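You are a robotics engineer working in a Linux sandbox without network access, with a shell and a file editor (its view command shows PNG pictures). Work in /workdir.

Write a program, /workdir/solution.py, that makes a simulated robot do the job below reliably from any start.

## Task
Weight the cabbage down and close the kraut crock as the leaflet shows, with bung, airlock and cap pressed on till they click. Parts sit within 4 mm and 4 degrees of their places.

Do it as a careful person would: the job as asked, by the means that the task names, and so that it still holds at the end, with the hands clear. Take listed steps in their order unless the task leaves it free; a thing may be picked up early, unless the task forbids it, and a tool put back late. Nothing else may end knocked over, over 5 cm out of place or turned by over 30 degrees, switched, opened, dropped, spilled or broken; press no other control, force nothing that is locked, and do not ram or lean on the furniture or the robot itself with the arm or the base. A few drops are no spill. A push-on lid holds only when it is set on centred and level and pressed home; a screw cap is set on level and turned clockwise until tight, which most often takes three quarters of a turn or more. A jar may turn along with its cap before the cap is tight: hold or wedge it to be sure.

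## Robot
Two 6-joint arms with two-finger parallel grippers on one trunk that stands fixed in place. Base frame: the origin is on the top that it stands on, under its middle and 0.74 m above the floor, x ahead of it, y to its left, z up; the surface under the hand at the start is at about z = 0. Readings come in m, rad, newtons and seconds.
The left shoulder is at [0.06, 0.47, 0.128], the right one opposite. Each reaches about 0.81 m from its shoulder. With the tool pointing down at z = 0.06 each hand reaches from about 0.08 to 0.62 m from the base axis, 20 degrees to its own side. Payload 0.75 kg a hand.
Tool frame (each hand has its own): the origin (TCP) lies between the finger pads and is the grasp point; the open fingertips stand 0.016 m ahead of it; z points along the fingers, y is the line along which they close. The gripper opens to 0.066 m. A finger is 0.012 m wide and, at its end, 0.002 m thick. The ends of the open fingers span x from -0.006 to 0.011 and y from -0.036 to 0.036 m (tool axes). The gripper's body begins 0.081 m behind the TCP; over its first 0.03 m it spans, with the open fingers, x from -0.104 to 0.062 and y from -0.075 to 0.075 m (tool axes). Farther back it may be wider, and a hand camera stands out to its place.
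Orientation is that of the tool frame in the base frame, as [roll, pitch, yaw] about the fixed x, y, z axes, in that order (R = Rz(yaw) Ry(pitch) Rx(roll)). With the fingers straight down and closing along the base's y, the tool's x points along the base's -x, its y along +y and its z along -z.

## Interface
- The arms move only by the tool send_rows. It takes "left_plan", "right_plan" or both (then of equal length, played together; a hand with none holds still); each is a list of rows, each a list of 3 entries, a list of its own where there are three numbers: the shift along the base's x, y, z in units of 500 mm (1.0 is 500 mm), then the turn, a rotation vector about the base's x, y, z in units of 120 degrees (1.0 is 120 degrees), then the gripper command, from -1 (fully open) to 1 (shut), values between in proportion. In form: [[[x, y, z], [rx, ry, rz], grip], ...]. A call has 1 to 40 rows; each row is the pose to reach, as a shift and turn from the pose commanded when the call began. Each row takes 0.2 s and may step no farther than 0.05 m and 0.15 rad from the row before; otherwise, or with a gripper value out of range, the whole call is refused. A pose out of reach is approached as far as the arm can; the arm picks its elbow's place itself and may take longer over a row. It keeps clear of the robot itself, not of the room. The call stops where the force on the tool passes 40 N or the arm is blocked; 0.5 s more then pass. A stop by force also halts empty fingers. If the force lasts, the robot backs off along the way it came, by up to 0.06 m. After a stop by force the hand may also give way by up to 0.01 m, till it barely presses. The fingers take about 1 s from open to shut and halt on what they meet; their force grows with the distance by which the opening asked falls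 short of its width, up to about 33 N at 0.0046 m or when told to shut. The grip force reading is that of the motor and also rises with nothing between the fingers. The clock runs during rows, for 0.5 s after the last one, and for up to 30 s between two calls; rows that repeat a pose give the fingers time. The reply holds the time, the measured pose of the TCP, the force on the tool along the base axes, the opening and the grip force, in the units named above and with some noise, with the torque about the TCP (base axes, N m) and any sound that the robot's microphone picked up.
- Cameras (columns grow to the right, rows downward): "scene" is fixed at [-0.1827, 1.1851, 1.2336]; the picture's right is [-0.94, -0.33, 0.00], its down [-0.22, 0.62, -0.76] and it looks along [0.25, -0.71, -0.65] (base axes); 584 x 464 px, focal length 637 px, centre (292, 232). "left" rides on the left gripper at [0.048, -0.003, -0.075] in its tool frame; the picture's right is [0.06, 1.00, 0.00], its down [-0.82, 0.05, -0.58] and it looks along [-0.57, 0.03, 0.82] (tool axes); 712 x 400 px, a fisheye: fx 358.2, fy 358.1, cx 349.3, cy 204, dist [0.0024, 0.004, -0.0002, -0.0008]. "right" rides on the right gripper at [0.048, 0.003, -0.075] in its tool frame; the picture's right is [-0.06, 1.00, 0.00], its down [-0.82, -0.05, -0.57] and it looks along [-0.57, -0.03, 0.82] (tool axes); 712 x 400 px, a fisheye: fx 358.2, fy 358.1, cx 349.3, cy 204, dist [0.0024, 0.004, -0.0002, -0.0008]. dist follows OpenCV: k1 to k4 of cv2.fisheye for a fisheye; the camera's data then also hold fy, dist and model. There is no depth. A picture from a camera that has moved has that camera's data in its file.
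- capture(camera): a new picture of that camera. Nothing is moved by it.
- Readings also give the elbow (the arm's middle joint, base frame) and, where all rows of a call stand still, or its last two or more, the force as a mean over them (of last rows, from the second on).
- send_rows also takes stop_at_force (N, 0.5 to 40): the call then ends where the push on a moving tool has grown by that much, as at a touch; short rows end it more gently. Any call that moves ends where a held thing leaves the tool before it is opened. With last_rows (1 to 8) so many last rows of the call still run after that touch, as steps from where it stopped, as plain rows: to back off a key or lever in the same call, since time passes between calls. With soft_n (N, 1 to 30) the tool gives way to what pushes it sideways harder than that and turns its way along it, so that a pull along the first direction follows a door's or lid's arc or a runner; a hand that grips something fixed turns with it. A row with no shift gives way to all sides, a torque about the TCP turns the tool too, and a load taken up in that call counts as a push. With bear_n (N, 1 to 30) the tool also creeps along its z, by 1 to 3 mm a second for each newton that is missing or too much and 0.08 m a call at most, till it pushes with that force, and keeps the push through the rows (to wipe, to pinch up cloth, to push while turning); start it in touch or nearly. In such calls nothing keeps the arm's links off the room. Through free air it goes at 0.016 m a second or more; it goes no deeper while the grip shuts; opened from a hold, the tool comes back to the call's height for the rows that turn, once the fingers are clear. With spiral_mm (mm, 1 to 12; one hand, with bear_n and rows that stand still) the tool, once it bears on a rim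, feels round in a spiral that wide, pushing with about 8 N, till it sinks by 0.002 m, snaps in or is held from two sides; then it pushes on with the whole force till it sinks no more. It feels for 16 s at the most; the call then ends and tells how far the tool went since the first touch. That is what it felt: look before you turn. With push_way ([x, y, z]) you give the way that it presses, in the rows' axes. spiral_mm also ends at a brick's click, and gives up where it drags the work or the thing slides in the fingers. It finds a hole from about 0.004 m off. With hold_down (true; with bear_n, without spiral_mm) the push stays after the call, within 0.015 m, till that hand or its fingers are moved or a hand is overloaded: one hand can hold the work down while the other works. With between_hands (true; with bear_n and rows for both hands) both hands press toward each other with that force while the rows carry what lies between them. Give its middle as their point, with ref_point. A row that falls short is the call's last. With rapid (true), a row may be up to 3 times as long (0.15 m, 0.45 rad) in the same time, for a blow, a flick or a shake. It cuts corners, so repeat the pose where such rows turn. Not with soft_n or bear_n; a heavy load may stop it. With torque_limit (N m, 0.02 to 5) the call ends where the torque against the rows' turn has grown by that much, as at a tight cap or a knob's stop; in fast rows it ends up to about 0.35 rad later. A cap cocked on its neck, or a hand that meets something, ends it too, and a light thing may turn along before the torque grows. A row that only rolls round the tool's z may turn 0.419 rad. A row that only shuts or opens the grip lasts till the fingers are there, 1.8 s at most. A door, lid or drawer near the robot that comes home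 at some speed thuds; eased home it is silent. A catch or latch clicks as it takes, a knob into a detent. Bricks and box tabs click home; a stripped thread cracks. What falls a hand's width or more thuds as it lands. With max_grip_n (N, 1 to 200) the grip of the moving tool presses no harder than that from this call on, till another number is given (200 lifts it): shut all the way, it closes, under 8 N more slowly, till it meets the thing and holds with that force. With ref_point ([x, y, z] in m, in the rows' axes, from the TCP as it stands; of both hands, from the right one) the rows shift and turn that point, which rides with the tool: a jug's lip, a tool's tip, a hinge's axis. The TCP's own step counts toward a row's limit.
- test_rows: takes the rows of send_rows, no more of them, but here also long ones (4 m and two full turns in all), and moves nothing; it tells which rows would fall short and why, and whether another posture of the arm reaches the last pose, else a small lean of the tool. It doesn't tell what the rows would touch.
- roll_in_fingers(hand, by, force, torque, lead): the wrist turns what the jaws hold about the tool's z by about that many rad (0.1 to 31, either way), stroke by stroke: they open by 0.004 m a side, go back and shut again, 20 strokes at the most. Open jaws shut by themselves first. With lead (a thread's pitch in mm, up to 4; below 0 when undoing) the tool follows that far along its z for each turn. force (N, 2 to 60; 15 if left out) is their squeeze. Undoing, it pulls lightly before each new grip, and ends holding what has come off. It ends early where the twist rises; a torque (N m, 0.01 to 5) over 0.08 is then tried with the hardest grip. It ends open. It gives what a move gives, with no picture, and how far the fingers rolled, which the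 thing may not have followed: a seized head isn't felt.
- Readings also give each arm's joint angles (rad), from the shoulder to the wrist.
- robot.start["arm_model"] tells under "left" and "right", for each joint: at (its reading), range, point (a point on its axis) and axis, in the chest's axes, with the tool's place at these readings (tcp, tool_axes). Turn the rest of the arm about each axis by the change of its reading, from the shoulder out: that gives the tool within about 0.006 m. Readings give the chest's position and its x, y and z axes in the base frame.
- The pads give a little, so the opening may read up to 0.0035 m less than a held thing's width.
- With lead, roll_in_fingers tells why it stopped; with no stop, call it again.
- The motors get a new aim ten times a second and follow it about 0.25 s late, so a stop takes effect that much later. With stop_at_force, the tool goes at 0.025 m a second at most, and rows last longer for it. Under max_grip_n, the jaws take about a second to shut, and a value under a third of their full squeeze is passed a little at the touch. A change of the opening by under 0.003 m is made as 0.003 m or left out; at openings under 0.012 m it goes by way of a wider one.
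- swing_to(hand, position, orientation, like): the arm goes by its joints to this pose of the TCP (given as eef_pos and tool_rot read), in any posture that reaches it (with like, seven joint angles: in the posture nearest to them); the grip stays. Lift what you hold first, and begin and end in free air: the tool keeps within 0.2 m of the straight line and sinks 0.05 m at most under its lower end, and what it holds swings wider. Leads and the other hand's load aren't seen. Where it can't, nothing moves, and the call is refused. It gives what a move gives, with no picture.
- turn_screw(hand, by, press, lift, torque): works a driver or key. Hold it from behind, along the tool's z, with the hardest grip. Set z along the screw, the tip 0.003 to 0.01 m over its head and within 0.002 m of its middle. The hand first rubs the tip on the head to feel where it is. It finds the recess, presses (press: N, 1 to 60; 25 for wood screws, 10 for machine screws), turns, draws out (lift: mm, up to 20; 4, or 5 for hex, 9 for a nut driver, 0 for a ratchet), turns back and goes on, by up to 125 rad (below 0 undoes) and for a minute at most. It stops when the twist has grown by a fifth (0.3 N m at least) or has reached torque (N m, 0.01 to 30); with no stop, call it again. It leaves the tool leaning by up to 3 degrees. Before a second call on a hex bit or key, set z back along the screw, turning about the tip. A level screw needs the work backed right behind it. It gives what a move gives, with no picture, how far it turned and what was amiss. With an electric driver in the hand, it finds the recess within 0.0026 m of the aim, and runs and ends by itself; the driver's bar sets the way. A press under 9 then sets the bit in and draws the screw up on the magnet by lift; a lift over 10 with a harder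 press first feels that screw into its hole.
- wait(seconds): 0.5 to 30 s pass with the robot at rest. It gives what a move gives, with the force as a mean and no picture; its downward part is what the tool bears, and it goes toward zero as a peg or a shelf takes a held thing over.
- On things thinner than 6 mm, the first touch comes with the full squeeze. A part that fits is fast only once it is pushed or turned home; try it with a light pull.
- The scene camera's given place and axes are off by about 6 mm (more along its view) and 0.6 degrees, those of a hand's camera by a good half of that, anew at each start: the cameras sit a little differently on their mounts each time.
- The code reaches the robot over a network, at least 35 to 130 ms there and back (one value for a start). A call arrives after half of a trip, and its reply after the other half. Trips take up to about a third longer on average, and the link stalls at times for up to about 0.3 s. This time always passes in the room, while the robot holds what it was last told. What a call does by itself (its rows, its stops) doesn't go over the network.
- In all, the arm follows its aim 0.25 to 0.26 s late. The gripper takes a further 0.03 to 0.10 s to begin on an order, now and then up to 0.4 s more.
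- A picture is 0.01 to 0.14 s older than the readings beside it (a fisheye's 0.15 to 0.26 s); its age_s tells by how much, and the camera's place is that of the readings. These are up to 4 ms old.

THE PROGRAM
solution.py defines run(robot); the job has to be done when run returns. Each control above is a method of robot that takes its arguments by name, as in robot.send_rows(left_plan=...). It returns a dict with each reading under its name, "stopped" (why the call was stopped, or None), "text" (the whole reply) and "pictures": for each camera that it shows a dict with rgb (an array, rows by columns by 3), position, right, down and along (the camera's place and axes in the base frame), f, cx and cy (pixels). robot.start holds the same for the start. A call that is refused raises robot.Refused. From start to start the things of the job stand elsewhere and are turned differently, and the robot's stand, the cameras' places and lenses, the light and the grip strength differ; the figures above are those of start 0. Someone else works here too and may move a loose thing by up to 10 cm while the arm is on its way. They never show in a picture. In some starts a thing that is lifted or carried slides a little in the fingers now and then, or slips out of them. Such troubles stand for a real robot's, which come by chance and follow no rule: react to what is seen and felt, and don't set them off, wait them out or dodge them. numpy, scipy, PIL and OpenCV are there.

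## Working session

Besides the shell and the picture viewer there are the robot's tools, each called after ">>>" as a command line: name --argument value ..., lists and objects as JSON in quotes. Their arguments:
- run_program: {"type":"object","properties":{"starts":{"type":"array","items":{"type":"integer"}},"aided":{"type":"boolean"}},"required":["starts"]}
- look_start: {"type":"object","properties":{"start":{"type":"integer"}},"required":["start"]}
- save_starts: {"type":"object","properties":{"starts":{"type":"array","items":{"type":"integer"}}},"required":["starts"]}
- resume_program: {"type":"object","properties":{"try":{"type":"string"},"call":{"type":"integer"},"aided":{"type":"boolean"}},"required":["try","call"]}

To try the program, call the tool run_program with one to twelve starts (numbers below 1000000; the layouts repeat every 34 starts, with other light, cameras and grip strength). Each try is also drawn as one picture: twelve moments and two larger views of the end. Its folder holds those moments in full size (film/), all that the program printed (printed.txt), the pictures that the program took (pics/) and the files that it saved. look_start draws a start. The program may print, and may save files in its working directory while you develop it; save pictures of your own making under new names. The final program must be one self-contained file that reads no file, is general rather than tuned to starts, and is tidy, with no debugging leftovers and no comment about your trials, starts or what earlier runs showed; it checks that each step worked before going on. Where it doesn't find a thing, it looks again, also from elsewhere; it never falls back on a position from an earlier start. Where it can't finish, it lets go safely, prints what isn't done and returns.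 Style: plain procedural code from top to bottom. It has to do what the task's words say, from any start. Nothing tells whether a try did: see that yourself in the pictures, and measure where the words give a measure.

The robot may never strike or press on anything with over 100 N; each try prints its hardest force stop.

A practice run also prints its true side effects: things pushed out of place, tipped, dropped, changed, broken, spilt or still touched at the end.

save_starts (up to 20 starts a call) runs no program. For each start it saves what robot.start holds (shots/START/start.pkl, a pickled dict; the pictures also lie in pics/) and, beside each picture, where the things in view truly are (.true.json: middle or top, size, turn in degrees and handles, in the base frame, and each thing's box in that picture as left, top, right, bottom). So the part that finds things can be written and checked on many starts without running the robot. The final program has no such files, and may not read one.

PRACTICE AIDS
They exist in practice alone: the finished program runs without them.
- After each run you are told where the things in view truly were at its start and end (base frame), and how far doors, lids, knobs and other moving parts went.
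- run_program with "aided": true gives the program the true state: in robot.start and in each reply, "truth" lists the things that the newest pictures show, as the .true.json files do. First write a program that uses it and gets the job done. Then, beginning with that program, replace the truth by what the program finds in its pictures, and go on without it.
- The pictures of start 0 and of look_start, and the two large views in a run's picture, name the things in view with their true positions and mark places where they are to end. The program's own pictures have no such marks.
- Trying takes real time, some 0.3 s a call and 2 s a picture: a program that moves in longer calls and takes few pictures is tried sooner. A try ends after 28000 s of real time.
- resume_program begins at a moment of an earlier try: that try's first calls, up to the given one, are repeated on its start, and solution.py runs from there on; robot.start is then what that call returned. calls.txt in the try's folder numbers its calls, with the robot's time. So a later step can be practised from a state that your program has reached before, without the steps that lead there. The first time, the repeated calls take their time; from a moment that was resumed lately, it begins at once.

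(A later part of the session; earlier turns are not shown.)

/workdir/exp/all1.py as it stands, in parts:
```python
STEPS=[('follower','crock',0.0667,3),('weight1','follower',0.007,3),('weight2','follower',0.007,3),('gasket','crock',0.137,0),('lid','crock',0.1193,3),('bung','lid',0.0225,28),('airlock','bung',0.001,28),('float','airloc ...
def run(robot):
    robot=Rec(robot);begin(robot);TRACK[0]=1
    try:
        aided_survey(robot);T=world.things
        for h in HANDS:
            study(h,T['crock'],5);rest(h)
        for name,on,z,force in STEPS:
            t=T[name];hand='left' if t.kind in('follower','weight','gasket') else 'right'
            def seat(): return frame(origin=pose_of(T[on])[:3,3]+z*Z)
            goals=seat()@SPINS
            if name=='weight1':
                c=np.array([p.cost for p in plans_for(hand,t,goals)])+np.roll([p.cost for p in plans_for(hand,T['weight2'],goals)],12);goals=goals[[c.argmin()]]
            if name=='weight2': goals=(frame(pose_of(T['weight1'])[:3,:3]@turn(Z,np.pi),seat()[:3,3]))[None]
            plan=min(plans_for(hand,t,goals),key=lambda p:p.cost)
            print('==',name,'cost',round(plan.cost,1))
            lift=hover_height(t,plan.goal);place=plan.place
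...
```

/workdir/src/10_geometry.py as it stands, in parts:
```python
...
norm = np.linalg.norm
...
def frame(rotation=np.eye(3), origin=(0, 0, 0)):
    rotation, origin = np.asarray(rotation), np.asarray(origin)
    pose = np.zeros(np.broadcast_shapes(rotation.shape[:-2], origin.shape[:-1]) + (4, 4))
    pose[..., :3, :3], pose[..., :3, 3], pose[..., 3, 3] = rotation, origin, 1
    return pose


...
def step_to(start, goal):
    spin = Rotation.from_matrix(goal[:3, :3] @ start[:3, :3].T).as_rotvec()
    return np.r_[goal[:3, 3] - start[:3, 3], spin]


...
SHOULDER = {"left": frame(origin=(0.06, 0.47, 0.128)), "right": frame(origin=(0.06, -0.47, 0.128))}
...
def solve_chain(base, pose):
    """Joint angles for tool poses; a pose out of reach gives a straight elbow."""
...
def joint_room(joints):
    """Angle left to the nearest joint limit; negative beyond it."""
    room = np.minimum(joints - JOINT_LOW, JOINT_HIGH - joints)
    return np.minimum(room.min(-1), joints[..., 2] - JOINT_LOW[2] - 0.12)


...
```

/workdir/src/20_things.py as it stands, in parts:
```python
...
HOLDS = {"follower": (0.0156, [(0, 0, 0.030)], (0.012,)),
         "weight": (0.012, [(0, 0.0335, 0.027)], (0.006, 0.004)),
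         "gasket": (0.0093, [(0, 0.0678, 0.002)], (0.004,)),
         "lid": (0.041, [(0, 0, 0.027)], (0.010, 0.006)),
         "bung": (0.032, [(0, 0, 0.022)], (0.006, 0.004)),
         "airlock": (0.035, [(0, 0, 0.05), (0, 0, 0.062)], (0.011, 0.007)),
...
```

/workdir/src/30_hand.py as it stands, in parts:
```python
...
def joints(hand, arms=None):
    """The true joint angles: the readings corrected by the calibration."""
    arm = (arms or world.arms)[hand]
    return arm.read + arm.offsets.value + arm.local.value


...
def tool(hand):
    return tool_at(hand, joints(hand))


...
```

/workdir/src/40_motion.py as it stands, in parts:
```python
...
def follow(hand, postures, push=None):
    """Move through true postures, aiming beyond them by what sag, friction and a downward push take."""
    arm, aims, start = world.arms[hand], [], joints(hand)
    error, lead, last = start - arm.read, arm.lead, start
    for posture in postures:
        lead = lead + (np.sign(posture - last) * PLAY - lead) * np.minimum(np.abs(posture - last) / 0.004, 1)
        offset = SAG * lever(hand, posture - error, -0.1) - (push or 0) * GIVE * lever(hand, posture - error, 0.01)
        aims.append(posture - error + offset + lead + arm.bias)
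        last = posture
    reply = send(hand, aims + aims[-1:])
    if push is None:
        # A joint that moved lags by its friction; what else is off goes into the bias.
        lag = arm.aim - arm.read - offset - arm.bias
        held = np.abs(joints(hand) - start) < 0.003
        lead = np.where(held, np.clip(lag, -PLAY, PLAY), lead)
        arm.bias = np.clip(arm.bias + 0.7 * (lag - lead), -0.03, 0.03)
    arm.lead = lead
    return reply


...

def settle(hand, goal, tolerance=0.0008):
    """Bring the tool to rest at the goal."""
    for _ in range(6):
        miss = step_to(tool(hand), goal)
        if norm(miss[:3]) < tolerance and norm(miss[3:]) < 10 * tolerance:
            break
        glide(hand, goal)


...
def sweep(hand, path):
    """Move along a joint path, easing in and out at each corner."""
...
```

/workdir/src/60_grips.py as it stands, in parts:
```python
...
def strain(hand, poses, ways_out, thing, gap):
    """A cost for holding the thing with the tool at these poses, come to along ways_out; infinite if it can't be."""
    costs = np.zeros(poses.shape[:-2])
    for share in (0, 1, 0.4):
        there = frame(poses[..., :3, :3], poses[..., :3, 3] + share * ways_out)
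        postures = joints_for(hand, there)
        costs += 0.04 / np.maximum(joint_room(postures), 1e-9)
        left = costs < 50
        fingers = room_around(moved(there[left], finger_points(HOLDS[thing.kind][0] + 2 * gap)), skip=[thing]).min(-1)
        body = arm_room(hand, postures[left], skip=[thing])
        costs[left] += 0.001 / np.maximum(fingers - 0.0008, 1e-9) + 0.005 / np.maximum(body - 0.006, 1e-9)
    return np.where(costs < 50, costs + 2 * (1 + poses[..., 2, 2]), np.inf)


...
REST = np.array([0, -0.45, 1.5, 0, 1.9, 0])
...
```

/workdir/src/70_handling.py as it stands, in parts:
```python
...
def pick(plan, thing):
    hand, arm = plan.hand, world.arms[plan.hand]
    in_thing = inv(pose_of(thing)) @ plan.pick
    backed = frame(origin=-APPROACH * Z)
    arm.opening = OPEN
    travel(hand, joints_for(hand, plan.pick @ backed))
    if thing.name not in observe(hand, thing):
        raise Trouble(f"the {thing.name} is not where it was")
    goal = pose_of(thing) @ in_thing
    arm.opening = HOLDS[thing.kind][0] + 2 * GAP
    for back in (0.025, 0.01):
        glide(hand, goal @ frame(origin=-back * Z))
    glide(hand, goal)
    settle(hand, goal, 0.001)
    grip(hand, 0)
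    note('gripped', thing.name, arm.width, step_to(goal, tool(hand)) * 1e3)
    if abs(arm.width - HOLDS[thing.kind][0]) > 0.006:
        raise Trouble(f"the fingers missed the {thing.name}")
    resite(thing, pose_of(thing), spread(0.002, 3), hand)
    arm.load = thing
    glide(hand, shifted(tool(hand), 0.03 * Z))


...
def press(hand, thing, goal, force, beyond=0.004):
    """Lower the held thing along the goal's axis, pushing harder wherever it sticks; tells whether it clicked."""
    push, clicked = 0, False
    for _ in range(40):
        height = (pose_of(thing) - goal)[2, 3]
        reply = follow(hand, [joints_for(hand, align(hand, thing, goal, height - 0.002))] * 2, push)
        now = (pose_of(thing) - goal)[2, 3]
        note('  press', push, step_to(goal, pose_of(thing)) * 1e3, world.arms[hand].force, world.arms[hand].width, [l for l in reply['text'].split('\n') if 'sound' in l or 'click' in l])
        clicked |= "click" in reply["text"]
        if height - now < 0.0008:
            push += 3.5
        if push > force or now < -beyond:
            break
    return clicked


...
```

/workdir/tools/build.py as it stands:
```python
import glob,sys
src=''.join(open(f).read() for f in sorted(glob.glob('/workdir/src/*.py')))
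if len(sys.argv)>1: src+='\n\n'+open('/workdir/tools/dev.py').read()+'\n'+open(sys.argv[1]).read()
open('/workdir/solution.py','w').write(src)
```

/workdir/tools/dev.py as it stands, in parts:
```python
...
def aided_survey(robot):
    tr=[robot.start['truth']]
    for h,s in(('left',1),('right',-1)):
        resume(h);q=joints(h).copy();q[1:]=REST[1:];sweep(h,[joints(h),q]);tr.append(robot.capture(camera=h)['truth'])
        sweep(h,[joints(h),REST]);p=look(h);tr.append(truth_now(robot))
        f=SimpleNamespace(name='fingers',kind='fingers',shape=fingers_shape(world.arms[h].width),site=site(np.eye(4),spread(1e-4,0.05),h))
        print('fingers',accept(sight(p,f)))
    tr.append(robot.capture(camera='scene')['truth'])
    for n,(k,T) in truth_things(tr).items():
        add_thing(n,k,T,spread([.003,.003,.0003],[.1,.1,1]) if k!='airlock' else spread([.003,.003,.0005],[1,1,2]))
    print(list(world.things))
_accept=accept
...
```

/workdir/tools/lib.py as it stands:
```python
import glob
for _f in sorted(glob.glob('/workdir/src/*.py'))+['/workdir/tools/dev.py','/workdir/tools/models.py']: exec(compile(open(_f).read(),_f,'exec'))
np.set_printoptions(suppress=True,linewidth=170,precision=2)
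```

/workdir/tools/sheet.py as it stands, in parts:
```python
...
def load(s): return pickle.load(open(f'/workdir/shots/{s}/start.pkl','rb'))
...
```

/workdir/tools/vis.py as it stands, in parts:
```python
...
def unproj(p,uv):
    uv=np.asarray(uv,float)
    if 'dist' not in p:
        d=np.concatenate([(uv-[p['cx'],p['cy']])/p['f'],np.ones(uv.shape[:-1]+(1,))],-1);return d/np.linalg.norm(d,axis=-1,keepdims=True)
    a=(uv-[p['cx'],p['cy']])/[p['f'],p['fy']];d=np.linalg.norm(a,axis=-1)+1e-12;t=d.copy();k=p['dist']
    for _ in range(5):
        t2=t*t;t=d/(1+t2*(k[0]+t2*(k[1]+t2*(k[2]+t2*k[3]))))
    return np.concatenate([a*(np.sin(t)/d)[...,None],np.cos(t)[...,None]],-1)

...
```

```bash
cd /workdir && sed -n '/== follower/,/== weight1/p' runs/013_start18/printed.txt | cut -c1-210; sed -n '/== gasket/,/== bung/p' runs/013_start18/printed.txt | cut -c1-210
```

```text
== follower cost 1.9
lean 14.998 15.0 xz 0.2588 lift 0.066 [-1.2  0.3  1.9 -0.3  0.8 -2.1] [-1.2  0.7  0.9 -0.2  1.3 -2.5]
         trk r 32 move [ -36.8  262.1 -204.9] miss [ 0.1  0.6  2.9  4.3 -8.2  9.6] q [ 0.5 -1.5 -8.5 -3.9  7.9 -1.6] bias [ 1.3 -1.2  3.7  1.9 -2.4 -0.4] F [ 2.6 -0.9  3.9]
watch True
         trk l 25 move [ -95.1 -390.8 -302.3] miss [ 1.5 -1.4  1.8 -3.9  1.3 -5.5] q [ 4.   1.9 -8.6 -4.2  5.9 10.5] bias [-0.2  3.7  2.6  0.5 -1.6 -1.7] F [ 0.7 -1.3  4.8]
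         trk l 4 move [ -5.   -4.  -25.5] miss [-0.6 -0.4  0.8 -4.1  1.3  1.7] q [-0.6 -2.6  1.8 -3.6 -2.5  0.1] bias [ 0.2  5.6  1.4  3.1  0.1 -1.7] F [ 1.5 -1.6  4.4]
         trk l 2 move [ -1.2  -3.1 -15.3] miss [ 0.9  0.7  0.2 -2.3 -0.1  6. ] q [ 2.8 -2.9  3.9 -1.2 -3.7 -1.9] bias [-1.8  7.6 -1.4  3.9  2.7 -0.4] F [ 1.1 -1.1  4.7]
         trk l 2 move [-2.1 -3.  -9.9] miss [-0.2  0.1 -0.4  0.9 -1.2  1. ] q [-1.2  0.4  0.9  2.1 -1.6 -3.1] bias [-0.9  7.3 -1.4  2.4  3.8  1.8] F [ 1.8 -0.5  4.9]
gripped follower 0.0148 [-0.5  0.1 -0.6 -0.2 -2.8 -4.5]
         trk l 4 move [-0.  0. 30.] miss [-1.6  2.4 -5.3 15.1  1.8 -8.1] q [-2.9  8.9  4.8  4.2  1.5  3. ] bias [-0.9  1.1 -4.8 -0.5  2.7 -0.3] F [ 0.7 -0.6 -9. ]
   TRUTH follower [0.173, 0.065, 0.046] [0.024, 0.068] tilt 0 yaw 2.0 | est [173.5  64.7  25.1] tilt 0.2
         trk l 27 move [  46.7 -162.9  112.7] miss [-0.4  0.8  3.5 -3.  -2.7 -1. ] q [-0.6 -6.7  0.8  1.5  2.2  0.4] bias [-0.5  5.7 -5.3 -1.5  1.2 -0.5] F [-6.8 23.1 -7.7]
         trk l 2 move [ 0.4 -0.8 -8.5] miss [-0.3 -0.7  4.3 -4.9 -1.9  1.1] q [ -1.    3.3 -20.1   0.7  11.2  -3.7] bias [-0.5  5.7  8.8 -1.5 -6.6  1.6] F [ 2.9 -7.7  4.8]
       left ['follower'] q0.51 s0 v0.49 True
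       left ['crock'] q0.69 s0 v0.17 True
       left ['bung'] q0.77 s0 v1.00 True
       right ['follower'] q0.67 s1 v0.68 True
       right ['crock'] q0.69 s3 v0.62 True
       right ['gasket'] q0.85 s1 v0.86 True
observer changed [ 0.1  0.3 -0.3 -1.5 -1.8  0.3]
   TRUTH follower [0.221, -0.098, 0.158] [0.136, 0.18] tilt 0 yaw 15.0 | est [220.9 -98.8 136.9] tilt 0.3
         trk l 2 move [ 0.5  0.4 -8.2] miss [-0.5 -0.2 -7.6  7.2  4.1  0.3] q [ -0.6   3.   19.4  -1.4 -14.3   1.1] bias [-0.5  3.7 -4.8 -1.5  3.4  0.8] F [  8.4 -23.5   5.2]
         trk l 1 move [0.5 0.2 2.6] miss [-0.5 -0.5 -2.5  6.4  2.3 -1.2] q [ -1.1  10.  -10.9  -0.    7.6  -1. ] bias [-0.5 -3.4  2.8 -1.5 -2.   1.5] F [  8.6 -24.7   4.6]
         trk l 1 move [0.5 0.5 2.5] miss [-0.  -0.3 -2.5  5.5  2.6  0.8] q [-0.1  8.3 -7.4 -0.5  5.1 -1.7] bias [-0.5 -9.1  8.  -1.5 -5.5  2.7] F [  2.3 -10.1  -0.4]
         trk l 1 move [0.  0.3 2.5] miss [-0.1  0.2 -2.6  0.7  1.4  0.6] q [  0.2  -2.8  14.   -1.1 -10.    1. ] bias [-0.5 -7.2 -1.7 -0.7  1.5  2.7] F [ 10.3 -27.9   5.1]
         trk l 1 move [ 0.1 -0.2  2.6] miss [-0.1  0.6  4.4 -2.6 -1.5 -2.7] q [ 0.2 -3.2 -8.6  0.   9.2  1.5] bias [-0.5 -7.2  4.3 -0.7 -4.9  2.2] F [-5.7 14.6 -7.3]
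         trk l 1 move [ 0.1 -0.6 -4.4] miss [ 0.2 -0.1 -4.6  0.9 -0.8  0.1] q [ -0.2  -2.8  20.5   0.9 -17.    2.4] bias [ -0.5  -5.5 -10.1  -0.7   7.    0.5] F [  6.  -17.8   4.8]
         trk l 1 move [-0.2  0.1  4.6] miss [-0.3  1.4 -2.2  4.8  0.8 -1.7] q [ 0.1 -5.2 16.4  0.4 -6.1  2.8] bias [ -0.5  -1.8 -21.6  -0.7  11.2  -1.5] F [-3.8  7.9 -7. ]
         trk l 1 move [ 0.3 -1.4  2.2] miss [-0.1  0.3  6.1 -5.8 -1.2 -4.4] q [  0.7  -2.6 -15.   -1.6  12.3   3.2] bias [ -0.5  -0.  -11.1  -0.7   2.6  -3.7] F [-5.2 16.2 -7.6]
aligned [-0.   0.1 63.1 -5.8 -1.2 -4.4]
         trk l 3 move [  0.1  -0.3 -19.8] miss [ 0.8 -1.2  2.8 -3.5 -1.1 -0.1] q [  0.8   6.3 -20.5  -0.1  10.6  -0.6] bias [-0.5 -4.4  3.3 -0.7 -4.8 -3.2] F [  8.6 -23.1   5.1]
         trk l 3 move [ -0.8   1.2 -16.6] miss [ 0.8 -0.6 -2.8  0.7  1.4  4.5] q [ 1.1  4.9  0.5 -0.5 -4.7 -2.8] bias [-0.5 -7.8  2.9 -0.7 -1.5 -1.2] F [  9.6 -26.4   3.2]
         trk l 2 move [ -0.8   0.6 -10.9] miss [0.  0.1 0.7 2.6 0.6 2.9] q [-0.2  2.  -6.4  1.1  6.5 -4.2] bias [-0.5 -9.3  7.4 -0.7 -6.   1.7] F [  6.3 -19.4   1. ]
         trk l 2 move [ -0.   -0.1 -14.5] miss [ 0.1 -0.1  1.7 -1.6 -2.   2.3] q [-0.5 -2.2 -1.4  2.   1.  -3.2] bias [-0.5 -9.3  8.4 -1.7 -6.7  3.9] F [  7.1 -19.1   2.1]
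         trk l 2 move [-0.1  0.1 -2. ] miss [-0.3 -0.5  2.  -8.3 -2.4 -1.9] q [-0.6 -6.8  7.  -1.  -8.5  2.7] bias [-0.5 -9.3  8.4 -1.7 -6.7  3.9] F [ 1.6 -3.9 -1.2]
  press 0 [-0.2 -0.8  3.7 -8.3 -2.4 -1.9] [ 1.6 -3.9 -1.2] 0.0148 []
click False
   TRUTH follower [0.222, -0.099, 0.092] [0.07, 0.113] tilt 0 yaw 15.0 | est [221.  -98.7  70.3] tilt 0.4
         trk l 1 move [0. 0. 0.] miss [ 0.2 -0.5  0.  -3.5 -0.7  0.5] q [ 0.2 -0.8  2.  -0.6 -4.7  0.4] bias [-0.5 -9.3  8.4 -1.7 -6.7  3.9] F [  7.2 -19.4   4.8]
         trk l 9 move [ 0.  0. 66.] miss [ -0.7   1.1   6.9 -10.6  -1.8  -2.7] q [  0.3 -15.4   6.7  -2.3  -1.5   2.8] bias [-0.5  1.5  3.7 -0.6 -5.7  2. ] F [-8.7 22.2 -6.8]
       left ['follower'] q0.75 s1 v0.98 True
       left ['crock'] q0.55 s4 v0.62 True
       left ['bung'] q0.69 s1 v1.00 True
       right ['follower'] q0.81 s4 v0.63 True
       right ['crock'] q0.67 s1 v0.73 True
       right ['gasket'] q0.85 s2 v0.88 True
   TRUTH follower [0.222, -0.099, 0.092] [0.07, 0.113] tilt 0 yaw 15.0 | est [220.8 -99.2  69.9] tilt 0.1
== weight1 cost 2.5
== gasket cost 2.5
lean 0.0152 0.0001 xz -0.0 lift 0.012 [-0.9  0.6  1.4 -0.   1.2 -1.4] [-1.3  0.6  0.9 -0.   1.6 -1.5]
         trk r 8 move [-16.9   5.5  15.7] miss [ 0.8  1.   1.2  2.5 -6.9 -1.8] q [ 1.9 -1.8 -3.8  2.3 -3.2 -1. ] bias [-1.7 -0.4 -0.1 -1.3  1.3  0.8] F [ 9.6  2.9 -1.7]
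watch True
         trk l 29 move [185.3 198.8 -97.8] miss [ 1.2 -0.3  3.6 -3.8 -8.9  0.9] q [-0.2 -5.9 -2.4  4.6 -0.3 -2.2] bias [ 0.3  1.5  7.6 -0.1 -5.6  2.8] F [ 1.5 -1.1  4.8]
         trk l 4 move [ -1.4   0.6 -29.2] miss [ 0.3  0.8  2.1 -4.4 -7.7  2.4] q [ 0.2 -9.7  9.4  3.2 -8.  -3.2] bias [ 0.3  8.3  1.1 -2.3  0.   4.7] F [ 1.1 -2.1  5. ]
         trk l 3 move [ -0.3  -0.8 -17.1] miss [-0.8  0.6 -1.2 -0.5  5.1 -6.1] q [ 1.3  0.1  4.  -4.5 -1.2  9. ] bias [ 0.3  8.2 -1.7  0.8  0.9 -1.7] F [-1.5  1.3  2.8]
         trk l 2 move [ 0.8 -0.6 -8.8] miss [ 0.3 -0.3  2.3 -2.  -3.4  2. ] q [-0.4 -4.  -1.2  1.5  1.5 -3. ] bias [ 0.3 11.  -0.9 -0.2 -0.2  0.4] F [ 3.7 -4.9  9.8]
         trk l 1 move [-0.3  0.3 -2.3] miss [ 0.3 -0.3  2.3 -2.  -3.4  2. ] q [-0.4 -4.  -1.2  1.5  1.5 -3. ] bias [ 0.3 13.8 -0.  -0.2 -1.3  2.1] F [-6.1  8.2  6.7]
         trk l 1 move [-0.3  0.3 -2.3] miss [ 0.3 -0.3  2.3 -2.  -3.4  2. ] q [-0.4 -4.  -1.2  1.5  1.5 -3. ] bias [ 0.3 16.6  0.8 -1.2 -2.4  4.2] F [ 0.4 -0.4 11.3]
         trk l 1 move [-0.3  0.3 -2.3] miss [ 0.3 -0.4  2.3 -2.  -3.4 -0. ] q [-0.5 -3.8 -1.6  1.5  1.7 -1.1] bias [ 0.3 19.2  2.  -2.3 -3.6  4.9] F [ 0.5 -1.5 14.6]
         trk l 1 move [-0.3  0.4 -2.3] miss [ 0.4 -0.6  2.2 -3.8 -4.3 -0. ] q [-0.4 -4.2 -0.5  0.9 -0.9 -0.8] bias [ 0.3 22.2  2.3 -2.9 -3.6  5.5] F [-0.2  0.3 17. ]
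         trk l 1 move [-0.4  0.6 -2.2] miss [ 0.6 -0.6  2.3 -7.2  0.7 -1. ] q [ 2.2 -3.8 -1.7 -5.6  0.3  5.2] bias [ 0.3 24.8  3.5  1.  -3.6  1.9] F [-5.4  5.3 14.9]
         trk l 1 move [-0.6  0.6 -2.3] miss [ 0.5 -0.5  2.3 -5.5 -0.7 -1. ] q [ 1.4 -3.7 -1.8 -3.2  0.8  3.6] bias [-0.  27.4  4.7  3.3 -3.6 -0.6] F [-6.6  7.7 16.9]
gripped gasket 0.007 [ 0.6 -0.2  2.1 -3.7  0.2 -1. ]
         trk l 4 move [-0.  0. 30.] miss [ -2.3   4.3 -19.8  32.   18.7   1.5] q [-0.6 31.7 14.3  6.4 -9.5 -3.9] bias [-0.   5.2 -5.3 -1.2  3.1  2.1] F [ 1.1 -1.4 -7. ]
   TRUTH gasket [0.41, 0.036, 0.026] [0.022, 0.031] tilt 1 yaw -85.0 | est [410.5  35.7  24.5] tilt 1.6
         trk l 30 move [-170.6 -125.7  127.8] miss [-1.9  0.2  0.  -3.9 -1.4 -4.9] q [ -3.5  -8.9  15.6   0.3 -10.8   1.5] bias [  2.5  11.5 -16.2  -1.4  10.6   1.1] F [-3.7 12.3 -4. ]
         trk l 1 move [ 1.9 -0.2 -5. ] miss [ 0.6  0.1  1.9 -2.7  3.8  3.2] q [ 2.9 -0.4 -5.5 -4.5  4.4 -0.9] bias [  0.4  11.8 -12.4   1.7   7.6   1.1] F [-0.4  4.6  2. ]
       left ['gasket'] q0.82 s0 v0.29 True
       left ['crock'] q0.59 s0 v0.21 True
       left ['weight2'] q0.45 s3 v0.59 True
       right ['gasket'] q0.88 s1 v0.66 True
       right ['crock'] q0.60 s0 v0.75 True
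observer changed [ 0.1  0.1  0.1 -0.9  3.  -0.7]
   TRUTH gasket [0.223, -0.098, 0.153] [0.15, 0.156] tilt 1 yaw -102.0 | est [222.4 -98.3 151.1] tilt 0.5
         trk l 1 move [-0.9 -0.1 -5.8] miss [ 1.2 -0.2  4.9 -1.  -1.2  1.5] q [  1.8   4.1 -23.5   0.9  18.1   0.3] bias [-0.8 11.8  4.   1.1 -5.1  1.1] F [ 1.3 -4.2  3.6]
         trk l 2 move [-1.2  0.2 -9.9] miss [ 0.3 -0.4 -6.1  8.2 -1.8  0.9] q [-1.3  7.8  6.6  4.  -7.  -1.9] bias [ 0.1  6.4 -0.6 -1.7 -0.2  1.1] F [  5.4 -17.4   4.1]
         trk l 1 move [-0.3  0.4  6.1] miss [-1.2 -0.1 -3.8  6.9  7.1 -5.1] q [-0.4  6.3  1.5 -4.8  0.8  4.5] bias [ 0.1  2.  -1.6  1.7 -0.7 -2.1] F [ 1.  -5.9 -0.5]
         trk l 1 move [1.2 0.1 3.8] miss [ 0.3 -0.4 -1.1  2.3 -2.7  2.8] q [-0.8  3.6 -2.8  3.2  0.6 -3.4] bias [ 0.1 -0.5  0.4 -0.5 -0.7  0.3] F [ 1.  -5.2 -2.1]
         trk l 1 move [-0.3  0.4  1.1] miss [-0.8 -0.9 -1.   1.5  2.2 -3.2] q [-1.2  5.3 -6.1 -1.7  2.9  1.8] bias [ 0.1 -4.2  4.6  0.7 -0.7 -0.9] F [  5.8 -21.4   5. ]
         trk l 1 move [0.8 0.9 1. ] miss [-0.8 -0.8 -0.9  1.5  2.2 -3.2] q [-1.2  4.8 -5.6 -1.7  2.9  1.8] bias [ 0.8 -7.6  8.5  0.9 -2.7 -1.6] F [  6.1 -20.3   4.5]
         trk l 1 move [0.8 0.8 0.9] miss [ 0.7 -0.3 -0.7  2.5  2.4  0.8] q [ 1.8  5.6 -7.3 -1.6  4.8  0.8] bias [  0.8 -11.5  13.6   2.1  -6.   -2.1] F [  5.1 -17.7   2.2]
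         trk l 1 move [-0.7  0.3  0.7] miss [ 1.3  1.1 -1.8  4.4 -3.4  0.9] q [ 1.3 -0.9  7.9  4.5 -3.7  0.8] bias [  0.8 -10.8   8.1  -1.1  -3.5  -2.7] F [  7.4 -23.    3.9]
aligned [ 1.5  1.2  0.9  4.4 -3.4  0.9]
         trk l 1 move [-1.3 -1.1  0.8] miss [ 0.4  1.  -0.5  1.9 -0.7  1.9] q [ 0.9 -2.9  6.9  1.2 -2.4 -0.9] bias [  0.4 -10.8   3.2  -1.9  -3.5  -2.7] F [ 2.  -6.5 -3. ]
   TRUTH gasket [0.222, -0.097, 0.14] [0.138, 0.143] tilt 0 yaw -102.0 | est [222.  -97.3 138.5] tilt 0.1
         trk l 1 move [-0. -0. -0.] miss [-0.1 -0.4  0.1 -3.  -0.4  0. ] q [-0.2 -1.2  1.8 -0.4 -3.5 -0.3] bias [  0.4 -10.8   3.2  -1.9  -3.5  -2.7] F [  6.  -19.5   3.5]
         trk l 4 move [ 0. -0. 30.] miss [ -2.    0.6   6.9 -14.   -2.3  -2.2] q [ -2.7 -16.6   6.1  -1.7  -3.5  -0.8] bias [ 0.4  0.8 -1.  -1.9 -1.1 -2.7] F [-5.6 20.8 -8.5]
       left ['gasket'] q0.82 s1 v0.32 True
       left ['weight2'] q0.53 s3 v0.71 True
       right ['gasket'] q0.82 s1 v0.48 True
       right ['crock'] q0.59 s1 v0.68 True
       right ['weight1'] q0.40 s2 v0.57 True
       right ['weight2'] q0.50 s5 v0.56 True
   TRUTH gasket [0.222, -0.097, 0.124] [0.122, 0.126] tilt 0 yaw -102.0 | est [221.4 -97.6 122.4] tilt 0.0
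== lid cost 1.6
lean 15.0126 15.0 xz 0.2588 lift 0.018 [ 0.8 -0.1  2.5  0.1  1.1  0.2] [1.  0.1 1.7 0.3 1.3 1.7]
         trk r 28 move [  16.3 -277.9  179.7] miss [-1.4 -0.4  1.  -0.6 -3.2 -6.8] q [ 0.1 -4.2 -0.6 -2.2  1.6  6. ] bias [-1.8  2.5  0.3  0.3  0.2 -3.4] F [-0.1  0.5 -6.9]
         trk l 36 move [ 64.4  43.9 -34.4] miss [-0.4 -0.3  3.3 -3.7 -2.8  3.2] q [-2.1 -8.4  2.  -4.4 -3.5 -0.4] bias [ 1.9  6.7 -2.4  1.1  1.4 -2.5] F [ 1.7 -2.5  3.6]
watch True
         trk r 17 move [ -85.3  141.2 -304.6] miss [ 0.5  1.   0.  -0.3  2.5  2.2] q [ 1.   5.  -4.5  1.1  1.6 -1.8] bias [-2.5 -1.   3.5 -0.5 -1.  -2.1] F [ 2.  -0.6  5. ]
         trk r 4 move [ -5.4  -2.9 -23.8] miss [-0.2  0.3  0.8 -0.4  0.7  5.1] q [ 2.3 -1.  -2.2 -0.6  4.1 -2.2] bias [-4.1 -0.3  5.  -0.1 -3.9 -0.6] F [0.7 0.3 5. ]
         trk r 2 move [ -3.1  -2.3 -15.3] miss [ 0.3 -0.5  0.6 -3.1  1.1 -2.7] q [-2.  -0.1 -2.  -1.6  4.9  2.1] bias [-2.7 -0.2  6.4  1.  -7.3 -0.6] F [1.3 1.1 5.5]
         trk r 2 move [ -2.5  -0.8 -10.3] miss [-0.2 -0.5 -0.7  1.  -2.1 -2.7] q [-0.7 -1.1  4.1 -0.  -5.3  1.8] bias [-2.3  0.6  3.5  1.  -3.6 -1.9] F [2.4 0.2 5.1]
gripped lid 0.0418 [-0.6 -0.3 -0.9  0.4 -1.2 -0.7]
         trk r 4 move [-0.  0. 30.] miss [-1.3 -1.5 -2.8 -4.7  6.8 -5.7] q [-2.9  6.6  7.3  2.5 -5.8  0.9] bias [-0.3 -4.  -1.6 -0.7  0.4 -2.5] F [  0.3   1.6 -13.3]
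   TRUTH lid [0.181, -0.333, 0.045] [0.017, 0.074] tilt 6 yaw -179.0 | est [ 180.7 -332.8   27.2] tilt 6.4
         trk r 31 move [ 42.9 228.7 114.7] miss [-0.2 -1.9  0.2 -0.3 -4.5  6.3] q [-0.7 -5.8  5.7 -3.6  0.2 -6.7] bias [ 0.2 -0.  -5.6  1.8  0.3  2.1] F [-5.5 -7.9 -4.9]
         trk r 1 move [ 0.2  1.9 -5.2] miss [ 0.8  0.5  2.2  2.5 -1.7  1.7] q [-1.  -0.2 -7.  -0.3  4.9 -0.8] bias [ 1.   0.2 -0.6  2.1 -3.1  2.7] F [0.8 0.2 1. ]
       right ['lid'] q0.60 s0 v0.66 True
       right ['bung'] q0.69 s0 v1.00 True
       left ['lid'] q0.61 s2 v0.75 True
       left ['crock'] q0.70 s2 v0.46 True
       left ['bung'] q0.70 s0 v1.00 True
observer changed [ 0.  -0.1  0.4 -1.9  4.6 -0.9]
   TRUTH lid [0.223, -0.098, 0.158] [0.139, 0.177] tilt 0 yaw 105.0 | est [222.4 -97.9 140. ] tilt 0.3
         trk r 1 move [-1.1 -0.6 -6.7] miss [-0.1  1.1  0.6 -0.9  2.2 -0.5] q [ 1.3  3.4 -6.2  0.8  3.9  3.3] bias [ 0.1  0.2  3.7  2.1 -5.8  0.4] F [1.  0.6 1.6]
         trk r 1 move [ 0.1 -1.1 -5.6] miss [-0.4 -0.1  0.3 -0.6 -0.2 -0.4] q [ 0.9 -1.1  0.1 -0.7  0.8  1.9] bias [ 0.1  0.2  3.6  2.1 -6.4 -1. ] F [1.3 0.6 1.8]
aligned [-0.4 -0.1  9.3 -0.6 -0.2 -0.4]
         trk r 1 move [ 0.4  0.1 -7.3] miss [-0.3  0.2 -0.9  0.3 -1.5  3.1] q [ 1.4  0.8  1.9 -0.5 -3.  -2.9] bias [ 0.1 -0.4  2.3  2.4 -4.3  1.1] F [0.3 0.4 1.7]
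         trk r 2 move [ 0.3 -0.2 -2. ] miss [ 0.3 -0.1  1.3  3.2  3.9 -6. ] q [-3.1 -2.2 -0.2  5.   1.4  2.2] bias [ 0.1 -0.4  2.3  2.4 -4.3  1.1] F [ 0.5 -0.2  5.5]
  press 0 [ 0.2  0.   0.4  3.2  3.9 -6. ] [ 0.5 -0.2  5.5] 0.0418 []
click False
   TRUTH lid [0.223, -0.098, 0.138] [0.119, 0.157] tilt 0 yaw 105.0 | est [221.7 -98.6 119.9] tilt 0.3
         trk r 1 move [-0. -0.  0.] miss [ 0.4 -0.2 -0.2 -1.3  3.8 -3.5] q [-2.2  1.5 -0.8  2.1  2.2  1.6] bias [ 0.1 -0.4  2.3  2.4 -4.3  1.1] F [-0.2 -0.2  2.7]
         trk r 4 move [ 0.  0. 30.] miss [-0.3  0.4 -1.8 -3.1  5.6 -3.8] q [ 0.1  4.2  1.3  2.7 -0.9  3.2] bias [ 0.1 -3.3  1.3  0.5 -3.6 -1.1] F [ 0.6  0.5 -5.9]
       right ['lid'] q0.62 s1 v0.77 True
       right ['bung'] q0.65 s1 v1.00 True
       left ['lid'] q0.65 s4 v0.73 True
       left ['bung'] q0.70 s0 v1.00 True
   TRUTH lid [0.223, -0.098, 0.138] [0.119, 0.156] tilt 0 yaw 105.0 | est [222.  -99.1 119.7] tilt 0.2
== bung cost 2.4
```

```bash
cd /workdir && cat > tools/raw.py <<'E'
exec(open('/workdir/tools/lib.py').read())
import sys
L=pickle.load(open(sys.argv[1]+'/rec.pkl','rb'));h=sys.argv[2];a,b=int(sys.argv[3]),int(sys.argv[4])
pa=pr=None
for i,(n,kw,r,st) in enumerate(L):
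    if h+'_eef_pos' not in r or (n=='send_rows' and h+'_plan' not in kw) or st is None: continue
    q=solve_chain(SHOULDER[h],frame(Rotation.from_euler('xyz',r[h+'_tool_rot']).as_matrix(),r[h+'_eef_pos']));aim=st[h][0]
    if aim is None: continue
    if pa is not None and a<=i<b: print(i,f"t{r['time']:.1f}",len(kw.get(h+'_plan',[])),'daim',np.round((aim-pa)*1e3)[[0,1,2,4]],'dq',np.round((q-pr)*1e3)[[0,1,2,4]],'aim-q',np.round((aim-q)*1e3,1),'q',q[[1,2,4]].round(2))
    pa,pr=aim,q
E
python tools/raw.py runs/013_start18 left 48 82; python - <<'E'
import pickle
L=pickle.load(open('/workdir/runs/013_start18/rec.pkl','rb'))
print(L[62][2]['text']);print(L[62][2].keys())
E
```

```text
48 t185.2 26 daim [-1166.   634.   387.  -972.] dq [-1156.   628.   370.  -961.] aim-q [-3.9 -4.5  2.1 -1.2 -6.4 -5.9] q [0.17 1.87 0.95]
50 t187.1 5 daim [-16.  50.  22. -67.] dq [-18.  47.  26. -71.] aim-q [-2.2 -1.5 -2.   1.2 -2.1 -2.4] q [0.22 1.89 0.88]
51 t188.3 3 daim [ -8.  34.   7. -39.] dq [ -5.  33.  10. -42.] aim-q [-5.1  0.5 -5.2  1.3  0.8  1. ] q [0.25 1.9  0.83]
52 t189.5 3 daim [ -7.  25.   1. -24.] dq [ -9.  26.   1. -24.] aim-q [-3.1 -0.8 -5.3 -1.1  1.3  3.7] q [0.28 1.9  0.81]
53 t191.1 4 daim [0. 0. 0. 0.] dq [-1. -0.  1. -2.] aim-q [-2.3 -0.7 -6.4 -1.   2.9 -1.5] q [0.28 1.91 0.81]
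54 t192.7 5 daim [ -0. -70. -43.  90.] dq [ -2. -45. -32.  89.] aim-q [  0.1 -25.7 -17.1  -1.7   4.3  -2.2] q [0.23 1.87 0.9 ]
56 t199.8 28 daim [  -46.   558. -1308.   701.] dq [  -44.   540. -1308.   703.] aim-q [ -2.8  -6.9 -17.3  -1.6   2.2  -1.6] q [0.77 0.57 1.6 ]
57 t201.0 3 daim [  1. -12.  41. -31.] dq [ -0.   1.  13. -15.] aim-q [ -1.3 -19.7  11.   -2.8 -13.3   3.5] q [0.78 0.58 1.58]
60 t202.9 3 daim [  3. -12.  34. -24.] dq [  1.  -4.  59. -42.] aim-q [  0.4 -27.7 -14.5  -1.9   4.4   1.5] q [0.77 0.64 1.54]
61 t203.9 2 daim [  1.  -9.  15. -12.] dq [-1.  1. -2. -0.] aim-q [  1.7 -37.    2.2  -1.6  -7.5   2.8] q [0.77 0.64 1.54]
62 t204.9 2 daim [ 1. -7.  8. -5.] dq [ 1. -2.  3. -3.] aim-q [  1.9 -42.2   6.4  -1.1 -10.3   4.2] q [0.77 0.64 1.54]
63 t205.9 2 daim [ 0. -6.  5. -4.] dq [  0. -11.  21. -15.] aim-q [  1.7 -37.   -9.8  -0.    1.2   2.7] q [0.76 0.66 1.52]
64 t207.0 2 daim [ -0.  13. -18.  12.] dq [ -0.  -0. -23.  19.] aim-q [  1.3 -23.4  -5.   -0.4  -5.9   1. ] q [0.76 0.64 1.54]
65 t208.0 2 daim [ -0.   4.  14. -11.] dq [ -0.   0.  29. -26.] aim-q [  1.2 -19.4 -20.1  -1.3   8.8  -1.2] q [0.76 0.67 1.52]
66 t209.1 2 daim [  0.   2. -22.  17.] dq [ 0. -2. -4. 11.] aim-q [  1.2 -14.9 -38.4  -2.2  14.8  -3.3] q [0.76 0.66 1.53]
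67 t210.1 2 daim [ -0.   4. -12.   4.] dq [  1.   3. -31.  18.] aim-q [  0.4 -13.9 -18.5  -0.6   0.7  -5.6] q [0.76 0.63 1.55]
68 t211.6 4 daim [ -2. -26.  87. -69.] dq [ -0.  -3.  63. -58.] aim-q [ -1.1 -37.    5.5  -0.4 -11.2  -2.4] q [0.76 0.69 1.49]
69 t213.0 4 daim [ -1. -11.  72. -58.] dq [  0.  -8.  78. -66.] aim-q [ -2.7 -39.9  -1.3  -0.5  -3.3   0.6] q [0.75 0.77 1.42]
70 t214.2 3 daim [ -1.  -5.  49. -44.] dq [ -2.  -5.  42. -36.] aim-q [ -2.5 -40.5   5.3  -2.1 -11.3   4. ] q [0.74 0.82 1.39]
71 t215.4 3 daim [  0.   1.  47. -49.] dq [ -0.  -3.  48. -50.] aim-q [ -1.9 -36.5   4.8  -4.8 -10.3   5.9] q [0.74 0.86 1.34]
72 t216.7 3 daim [ 1.  9.  2. -2.] dq [ -0.  -5.   9. -10.] aim-q [ -0.8 -22.5  -2.6  -3.4  -1.5   2.2] q [0.74 0.87 1.33]
74 t218.0 2 daim [-1. -7.  7. -8.] dq [ 0. -1.  2. -5.] aim-q [ -1.5 -28.5   2.4  -3.8  -5.3   4.5] q [0.74 0.87 1.32]
75 t219.6 4 daim [0. 0. 0. 0.] dq [-0. -1.  3. -1.] aim-q [ -1.  -27.1  -0.4  -0.3  -4.1   1.1] q [0.74 0.88 1.32]
76 t222.2 10 daim [   1.   35. -282.  244.] dq [   1.   16. -272.  243.] aim-q [ -1.   -8.4 -10.2   0.2  -3.6   0.1] q [0.75 0.61 1.56]
77 t224.2 4 daim [0. 0. 0. 0.] dq [-0.  1. -1. -5.] aim-q [-0.8 -9.5 -9.4 -0.2  1.   0.4] q [0.75 0.6  1.56]
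time: 204.9
left_eef_pos: [0.2244, -0.0929, 0.1556]
left_tool_rot: [-3.124, -0.237, -1.948]
left_contact_force: [2.3, -10.1, -0.4]
left_torque: [-0.15, -0.05, 0.02]
left_width: 0.0148
left_grasp_force: 27.6
left_joint angles: [1.239, 0.771, 0.0, 0.639, 0.14, 1.539, 2.442]
left_elbow: [0.142, 0.2322, 0.3019]
right_eef_pos: [0.2549, -0.2015, 0.1848]
right_tool_rot: [-2.895, -1.168, 1.468]
right_contact_force: [0.0, -1.1, 0.8]
right_torque: [-0.04, 0.01, 0.15]
right_width: 0.0659
right_grasp_force: 0.1
right_joint angles: [0.367, -0.209, 0.0, 2.396, 1.351, 1.19, 1.14]
right_elbow: [0.056, -0.4711, 0.434]
left joints allow a turn about the tool's z of: [5.411, -0.524]
chest position: [0.0, -0.0001, 0.128]
chest axes: [[1.0, 0.0, 0.0], [0.0, 1.0, 0.0], [0.0, 0.0, 1.0]]
dict_keys(['stopped', 'text', 'time', 'left_eef_pos', 'left_tool_rot', 'left_contact_force', 'left_torque', 'left_width', 'left_grasp_force', 'left_joint angles', 'left_elbow', 'right_eef_pos', 'right_tool_rot', 'right_contact_force', 'right_torque', 'right_width', 'right_grasp_force', 'right_joint angles', 'right_elbow', "left joints allow a turn about the tool's z of", 'chest position', 'chest axes', 'truth', 'pictures'])
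```

```bash
cd /workdir && ls runs/013_start18/ runs/013_start18/film | head -40; ls runs/013_start18/pics | tail -5; python - <<'E'
import cv2
im=cv2.imread('/workdir/runs/013_start18/film.png');cv2.imwrite('/workdir/view/m.jpg',im[600:,640:])
E
```

```text
runs/013_start18/:
calls.txt
film
film.png
pics
printed.txt
rec.pkl
solution.py

runs/013_start18/film:
00_0s.png
01_17s.png
02_57s.png
03_77s.png
04_108s.png
05_134s.png
06_172s.png
07_212s.png
08_267s.png
09_316s.png
10_393s.png
11_460s.png
240_right.png
241_left.json
241_left.png
243_right.json
243_right.png
```

View /workdir/view/m.jpg

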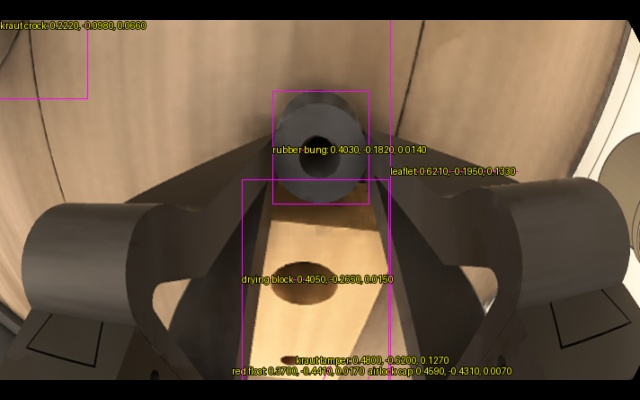

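```bash
cd /workdir && python - <<'E'
s=open('src/40_motion.py').read()
s=s.replace("arm.bias = np.clip(arm.bias + 0.7 * (lag - lead), -0.03, 0.03)","arm.bias = np.clip(arm.bias + 0.35 * (lag - lead), -0.015, 0.015)")
s=s.replace('''    for _ in range(6):
        miss = step_to(tool(hand), goal)
        if norm(miss[:3]) < tolerance and norm(miss[3:]) < 10 * tolerance:''','''    for _ in range(5):
        miss = step_to(tool(hand), goal)
        if norm(miss[:3] * (1, 1, 0.5)) < tolerance and norm(miss[3:]) < 12 * tolerance:''')
s=s.replace("def settle(hand, goal, tolerance=0.0008)","def settle(hand, goal, tolerance=0.001)")
open('src/40_motion.py','w').write(s)
s=open('src/60_grips.py').read()
s=s.replace("        costs += 0.04 / np.maximum(joint_room(postures), 1e-9)\n","        costs += 0.04 / np.maximum(joint_room(postures), 1e-9) + 0.15 / (postures[..., 2] - 0.19)\n")
open('src/60_grips.py','w').write(s)
s=open('src/70_handling.py').read()
s=s.replace("if abs(arm.width - HOLDS[thing.kind][0]) > 0.006:","if not 0.5 * HOLDS[thing.kind][0] < arm.width < HOLDS[thing.kind][0] + 0.005:")
s=s.replace("[l for l in reply['text'].split('\\n') if 'sound' in l or 'click' in l]","[l for l in reply['text'].split('\\n') if not l.startswith(('left','right','chest','time'))]")
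open('src/70_handling.py','w').write(s)
s=open('exp/all1.py').read()
s=s.replace("TRACK[0]=1","TRACK[0]=0").replace("('follower','crock',0.0667,3)","('follower','crock',0.070,5)").replace("0.007,3)","0.007,5)").replace("0.1193,3)","0.1193,5)")
s=s.replace("            t=T[name];","            TRACK[0]=force>10\n            t=T[name];")
open('exp/all1.py','w').write(s)
s=open('tools/dev.py').read()
s=s.replace("    tr.append(robot.capture(camera='scene')['truth'])\n","""    tr.append(robot.capture(camera='scene')['truth'])
    for h,s in(('left',-1),('right',1)):
        sweep(h,[joints(h),REST+(s*0.8,0,0,0,-0.3,0)]);tr.append(robot.capture(camera=h)['truth']);sweep(h,[joints(h),REST])
""")
open('tools/dev.py','w').write(s)
E
python tools/build.py exp/all1.py
```

```text
(no output)
```

>>> run_program --starts '[18]' --aided true

```text
start 18: the program crashed; ended at 448 s after 203 calls; force stops 0; side effects: none; picture: runs/014_start18/film.png
truly, at the start (base frame, m): kraut crock middle [0.222, -0.098, 0.066], turned 0.0 degrees; wooden follower middle [0.176, 0.063, 0.022], turned 3.0 degrees; half weight middle [0.357, 0.263, 0.017], turned 18.0 degrees; half weight middle [0.096, 0.213, 0.017], turned 19.0 degrees; rubber gasket middle [0.41, 0.03, 0.018], turned -88.0 degrees; crock lid middle [0.183, -0.332, 0.019], turned -179.0 degrees; red float middle [0.37, -0.441, 0.017], turned -175.0 degrees; rubber bung middle [0.405, -0.182, 0.014], turned 176.0 degrees; airlock middle [0.32, -0.514, 0.018], turned -114.0 degrees; airlock cap middle [0.459, -0.431, 0.007], turned 104.0 degrees; cabbage middle [0.3, 0.465, 0.068], turned -70.0 degrees; pickling salt box middle [0.3, -0.65, 0.055], turned -98.0 degrees; cabbage middle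 [0.5, 0.445, 0.068], turned 50.0 degrees; kraut tamper middle [0.48, -0.62, 0.127], turned -90.0 degrees; drying block middle [0.405, -0.265, 0.015], turned -90.0 degrees
truly, at the end (base frame, m): kraut crock middle [0.222, -0.098, 0.066], turned 0.0 degrees; wooden follower middle [0.221, -0.1, 0.092], turned 16.0 degrees; half weight middle [0.249, -0.082, 0.093], turned -56.0 degrees; half weight middle [0.197, -0.114, 0.094], turned 124.0 degrees; rubber gasket middle [0.222, -0.097, 0.124], turned -102.0 degrees; crock lid middle [0.182, -0.332, 0.019], turned -179.0 degrees; red float middle [0.37, -0.441, 0.017], turned -175.0 degrees; rubber bung middle [0.405, -0.182, 0.014], turned 176.0 degrees; airlock middle [0.32, -0.514, 0.018], turned -114.0 degrees; airlock cap middle [0.459, -0.431, 0.007], turned 104.0 degrees; ring rest middle [0.407, 0.033, 0.008], turned -88.0 degrees; drying block middle [0.405, -0.265, 0.015], turned -90.0 degrees; pickling salt box middle [0.3, -0.65, 0.055], turned -98.0 degrees; leaflet middle [0.621, -0.195, 0.133], turned -91.0 degrees; kraut tamper middle [0.48, -0.62, 0.127], turned -90.0 degrees
1.6 -1.5]
watch True
gripped gasket 0.007 [ 0.7 -0.6  2.3 -1.  -4.   2.4]
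   TRUTH gasket [0.411, 0.034, 0.035] [0.032, 0.039] tilt 1 yaw -85.0 | est [411.5  33.4  33.1] tilt 1.0
       left ['gasket'] q0.83 s0 v0.28 True
       left ['crock'] q0.58 s0 v0.21 True
       left ['weight2'] q0.52 s2 v0.60 True
       right ['gasket'] q0.89 s1 v0.67 True
       right ['crock'] q0.59 s0 v0.74 True
observer changed [-0.   0.2  0.4  1.1 -0.3  0. ]
   TRUTH gasket [0.223, -0.098, 0.153] [0.15, 0.155] tilt 1 yaw -101.0 | est [223.1 -97.9 151.2] tilt 0.5
aligned [ 0.1  0.4  1.5  4.2 -0.8  0.8]
   TRUTH gasket [0.222, -0.098, 0.14] [0.138, 0.143] tilt 0 yaw -101.0 | est [222.3 -97.3 138.7] tilt 0.2
       left ['gasket'] q0.83 s1 v0.30 True
       left ['weight1'] q0.55 s6 v0.63 True
       left ['weight2'] q0.55 s4 v0.68 True
       right ['gasket'] q0.88 s3 v0.47 True
       right ['crock'] q0.60 s1 v0.67 True
       right ['weight1'] q0.45 s2 v0.52 True
       right ['weight2'] q0.44 s4 v0.58 True
   TRUTH gasket [0.222, -0.097, 0.124] [0.122, 0.126] tilt 0 yaw -102.0 | est [221.9 -97.2 122.4] tilt 0.1
== lid cost 2.1
lean 15.0 15.0 xz 0.2588 lift 0.018 [ 0.8 -0.1  2.5  0.1  1.1  0.2] [1.  0.1 1.8 0.3 1.2 2. ]
watch True
gripped lid 0.0418 [-1.1 -0.6 -0.7  0.9  1.   2.9]
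   TRUTH lid [0.182, -0.332, 0.019] [0.0, 0.037] tilt 0 yaw -179.0 | est [ 180.5 -331.8   29. ] tilt 0.2
Traceback (most recent call last):
  File "solution.py", line 1138, in run
    travel(hand,joints_for(hand,align(hand,t,G(),lift+0.005)))
    ~~~~~~^^^^^^^^^^^^^^^^^^^^^^^^^^^^^^^^^^^^^^^^^^^^^^^^^^^^
  File "solution.py", line 837, in travel
    return sweep(hand, route(hand, goal))
  File "solution.py", line 833, in sweep
    return follow(hand, postures + postures[-1:])
  File "solution.py", line 1109, in follow
    a=tool(hand);r=_follow(hand,postures,push);arm=world.arms[hand]
                   ~~~~~~~^^^^^^^^^^^^^^^^^^^^
  File "solution.py", line 755, in follow
    reply = send(hand, aims + aims[-1:])
  File "solution.py", line 733, in send
    raise Trouble(f"the {hand} arm was stopped: {reply['stopped'] or 'out of reach'}")
<run_path>.Trouble: the right arm was stopped: stopped in row 1 (right hand): the held thing left the tool; the commanded pose is now the measured one
```

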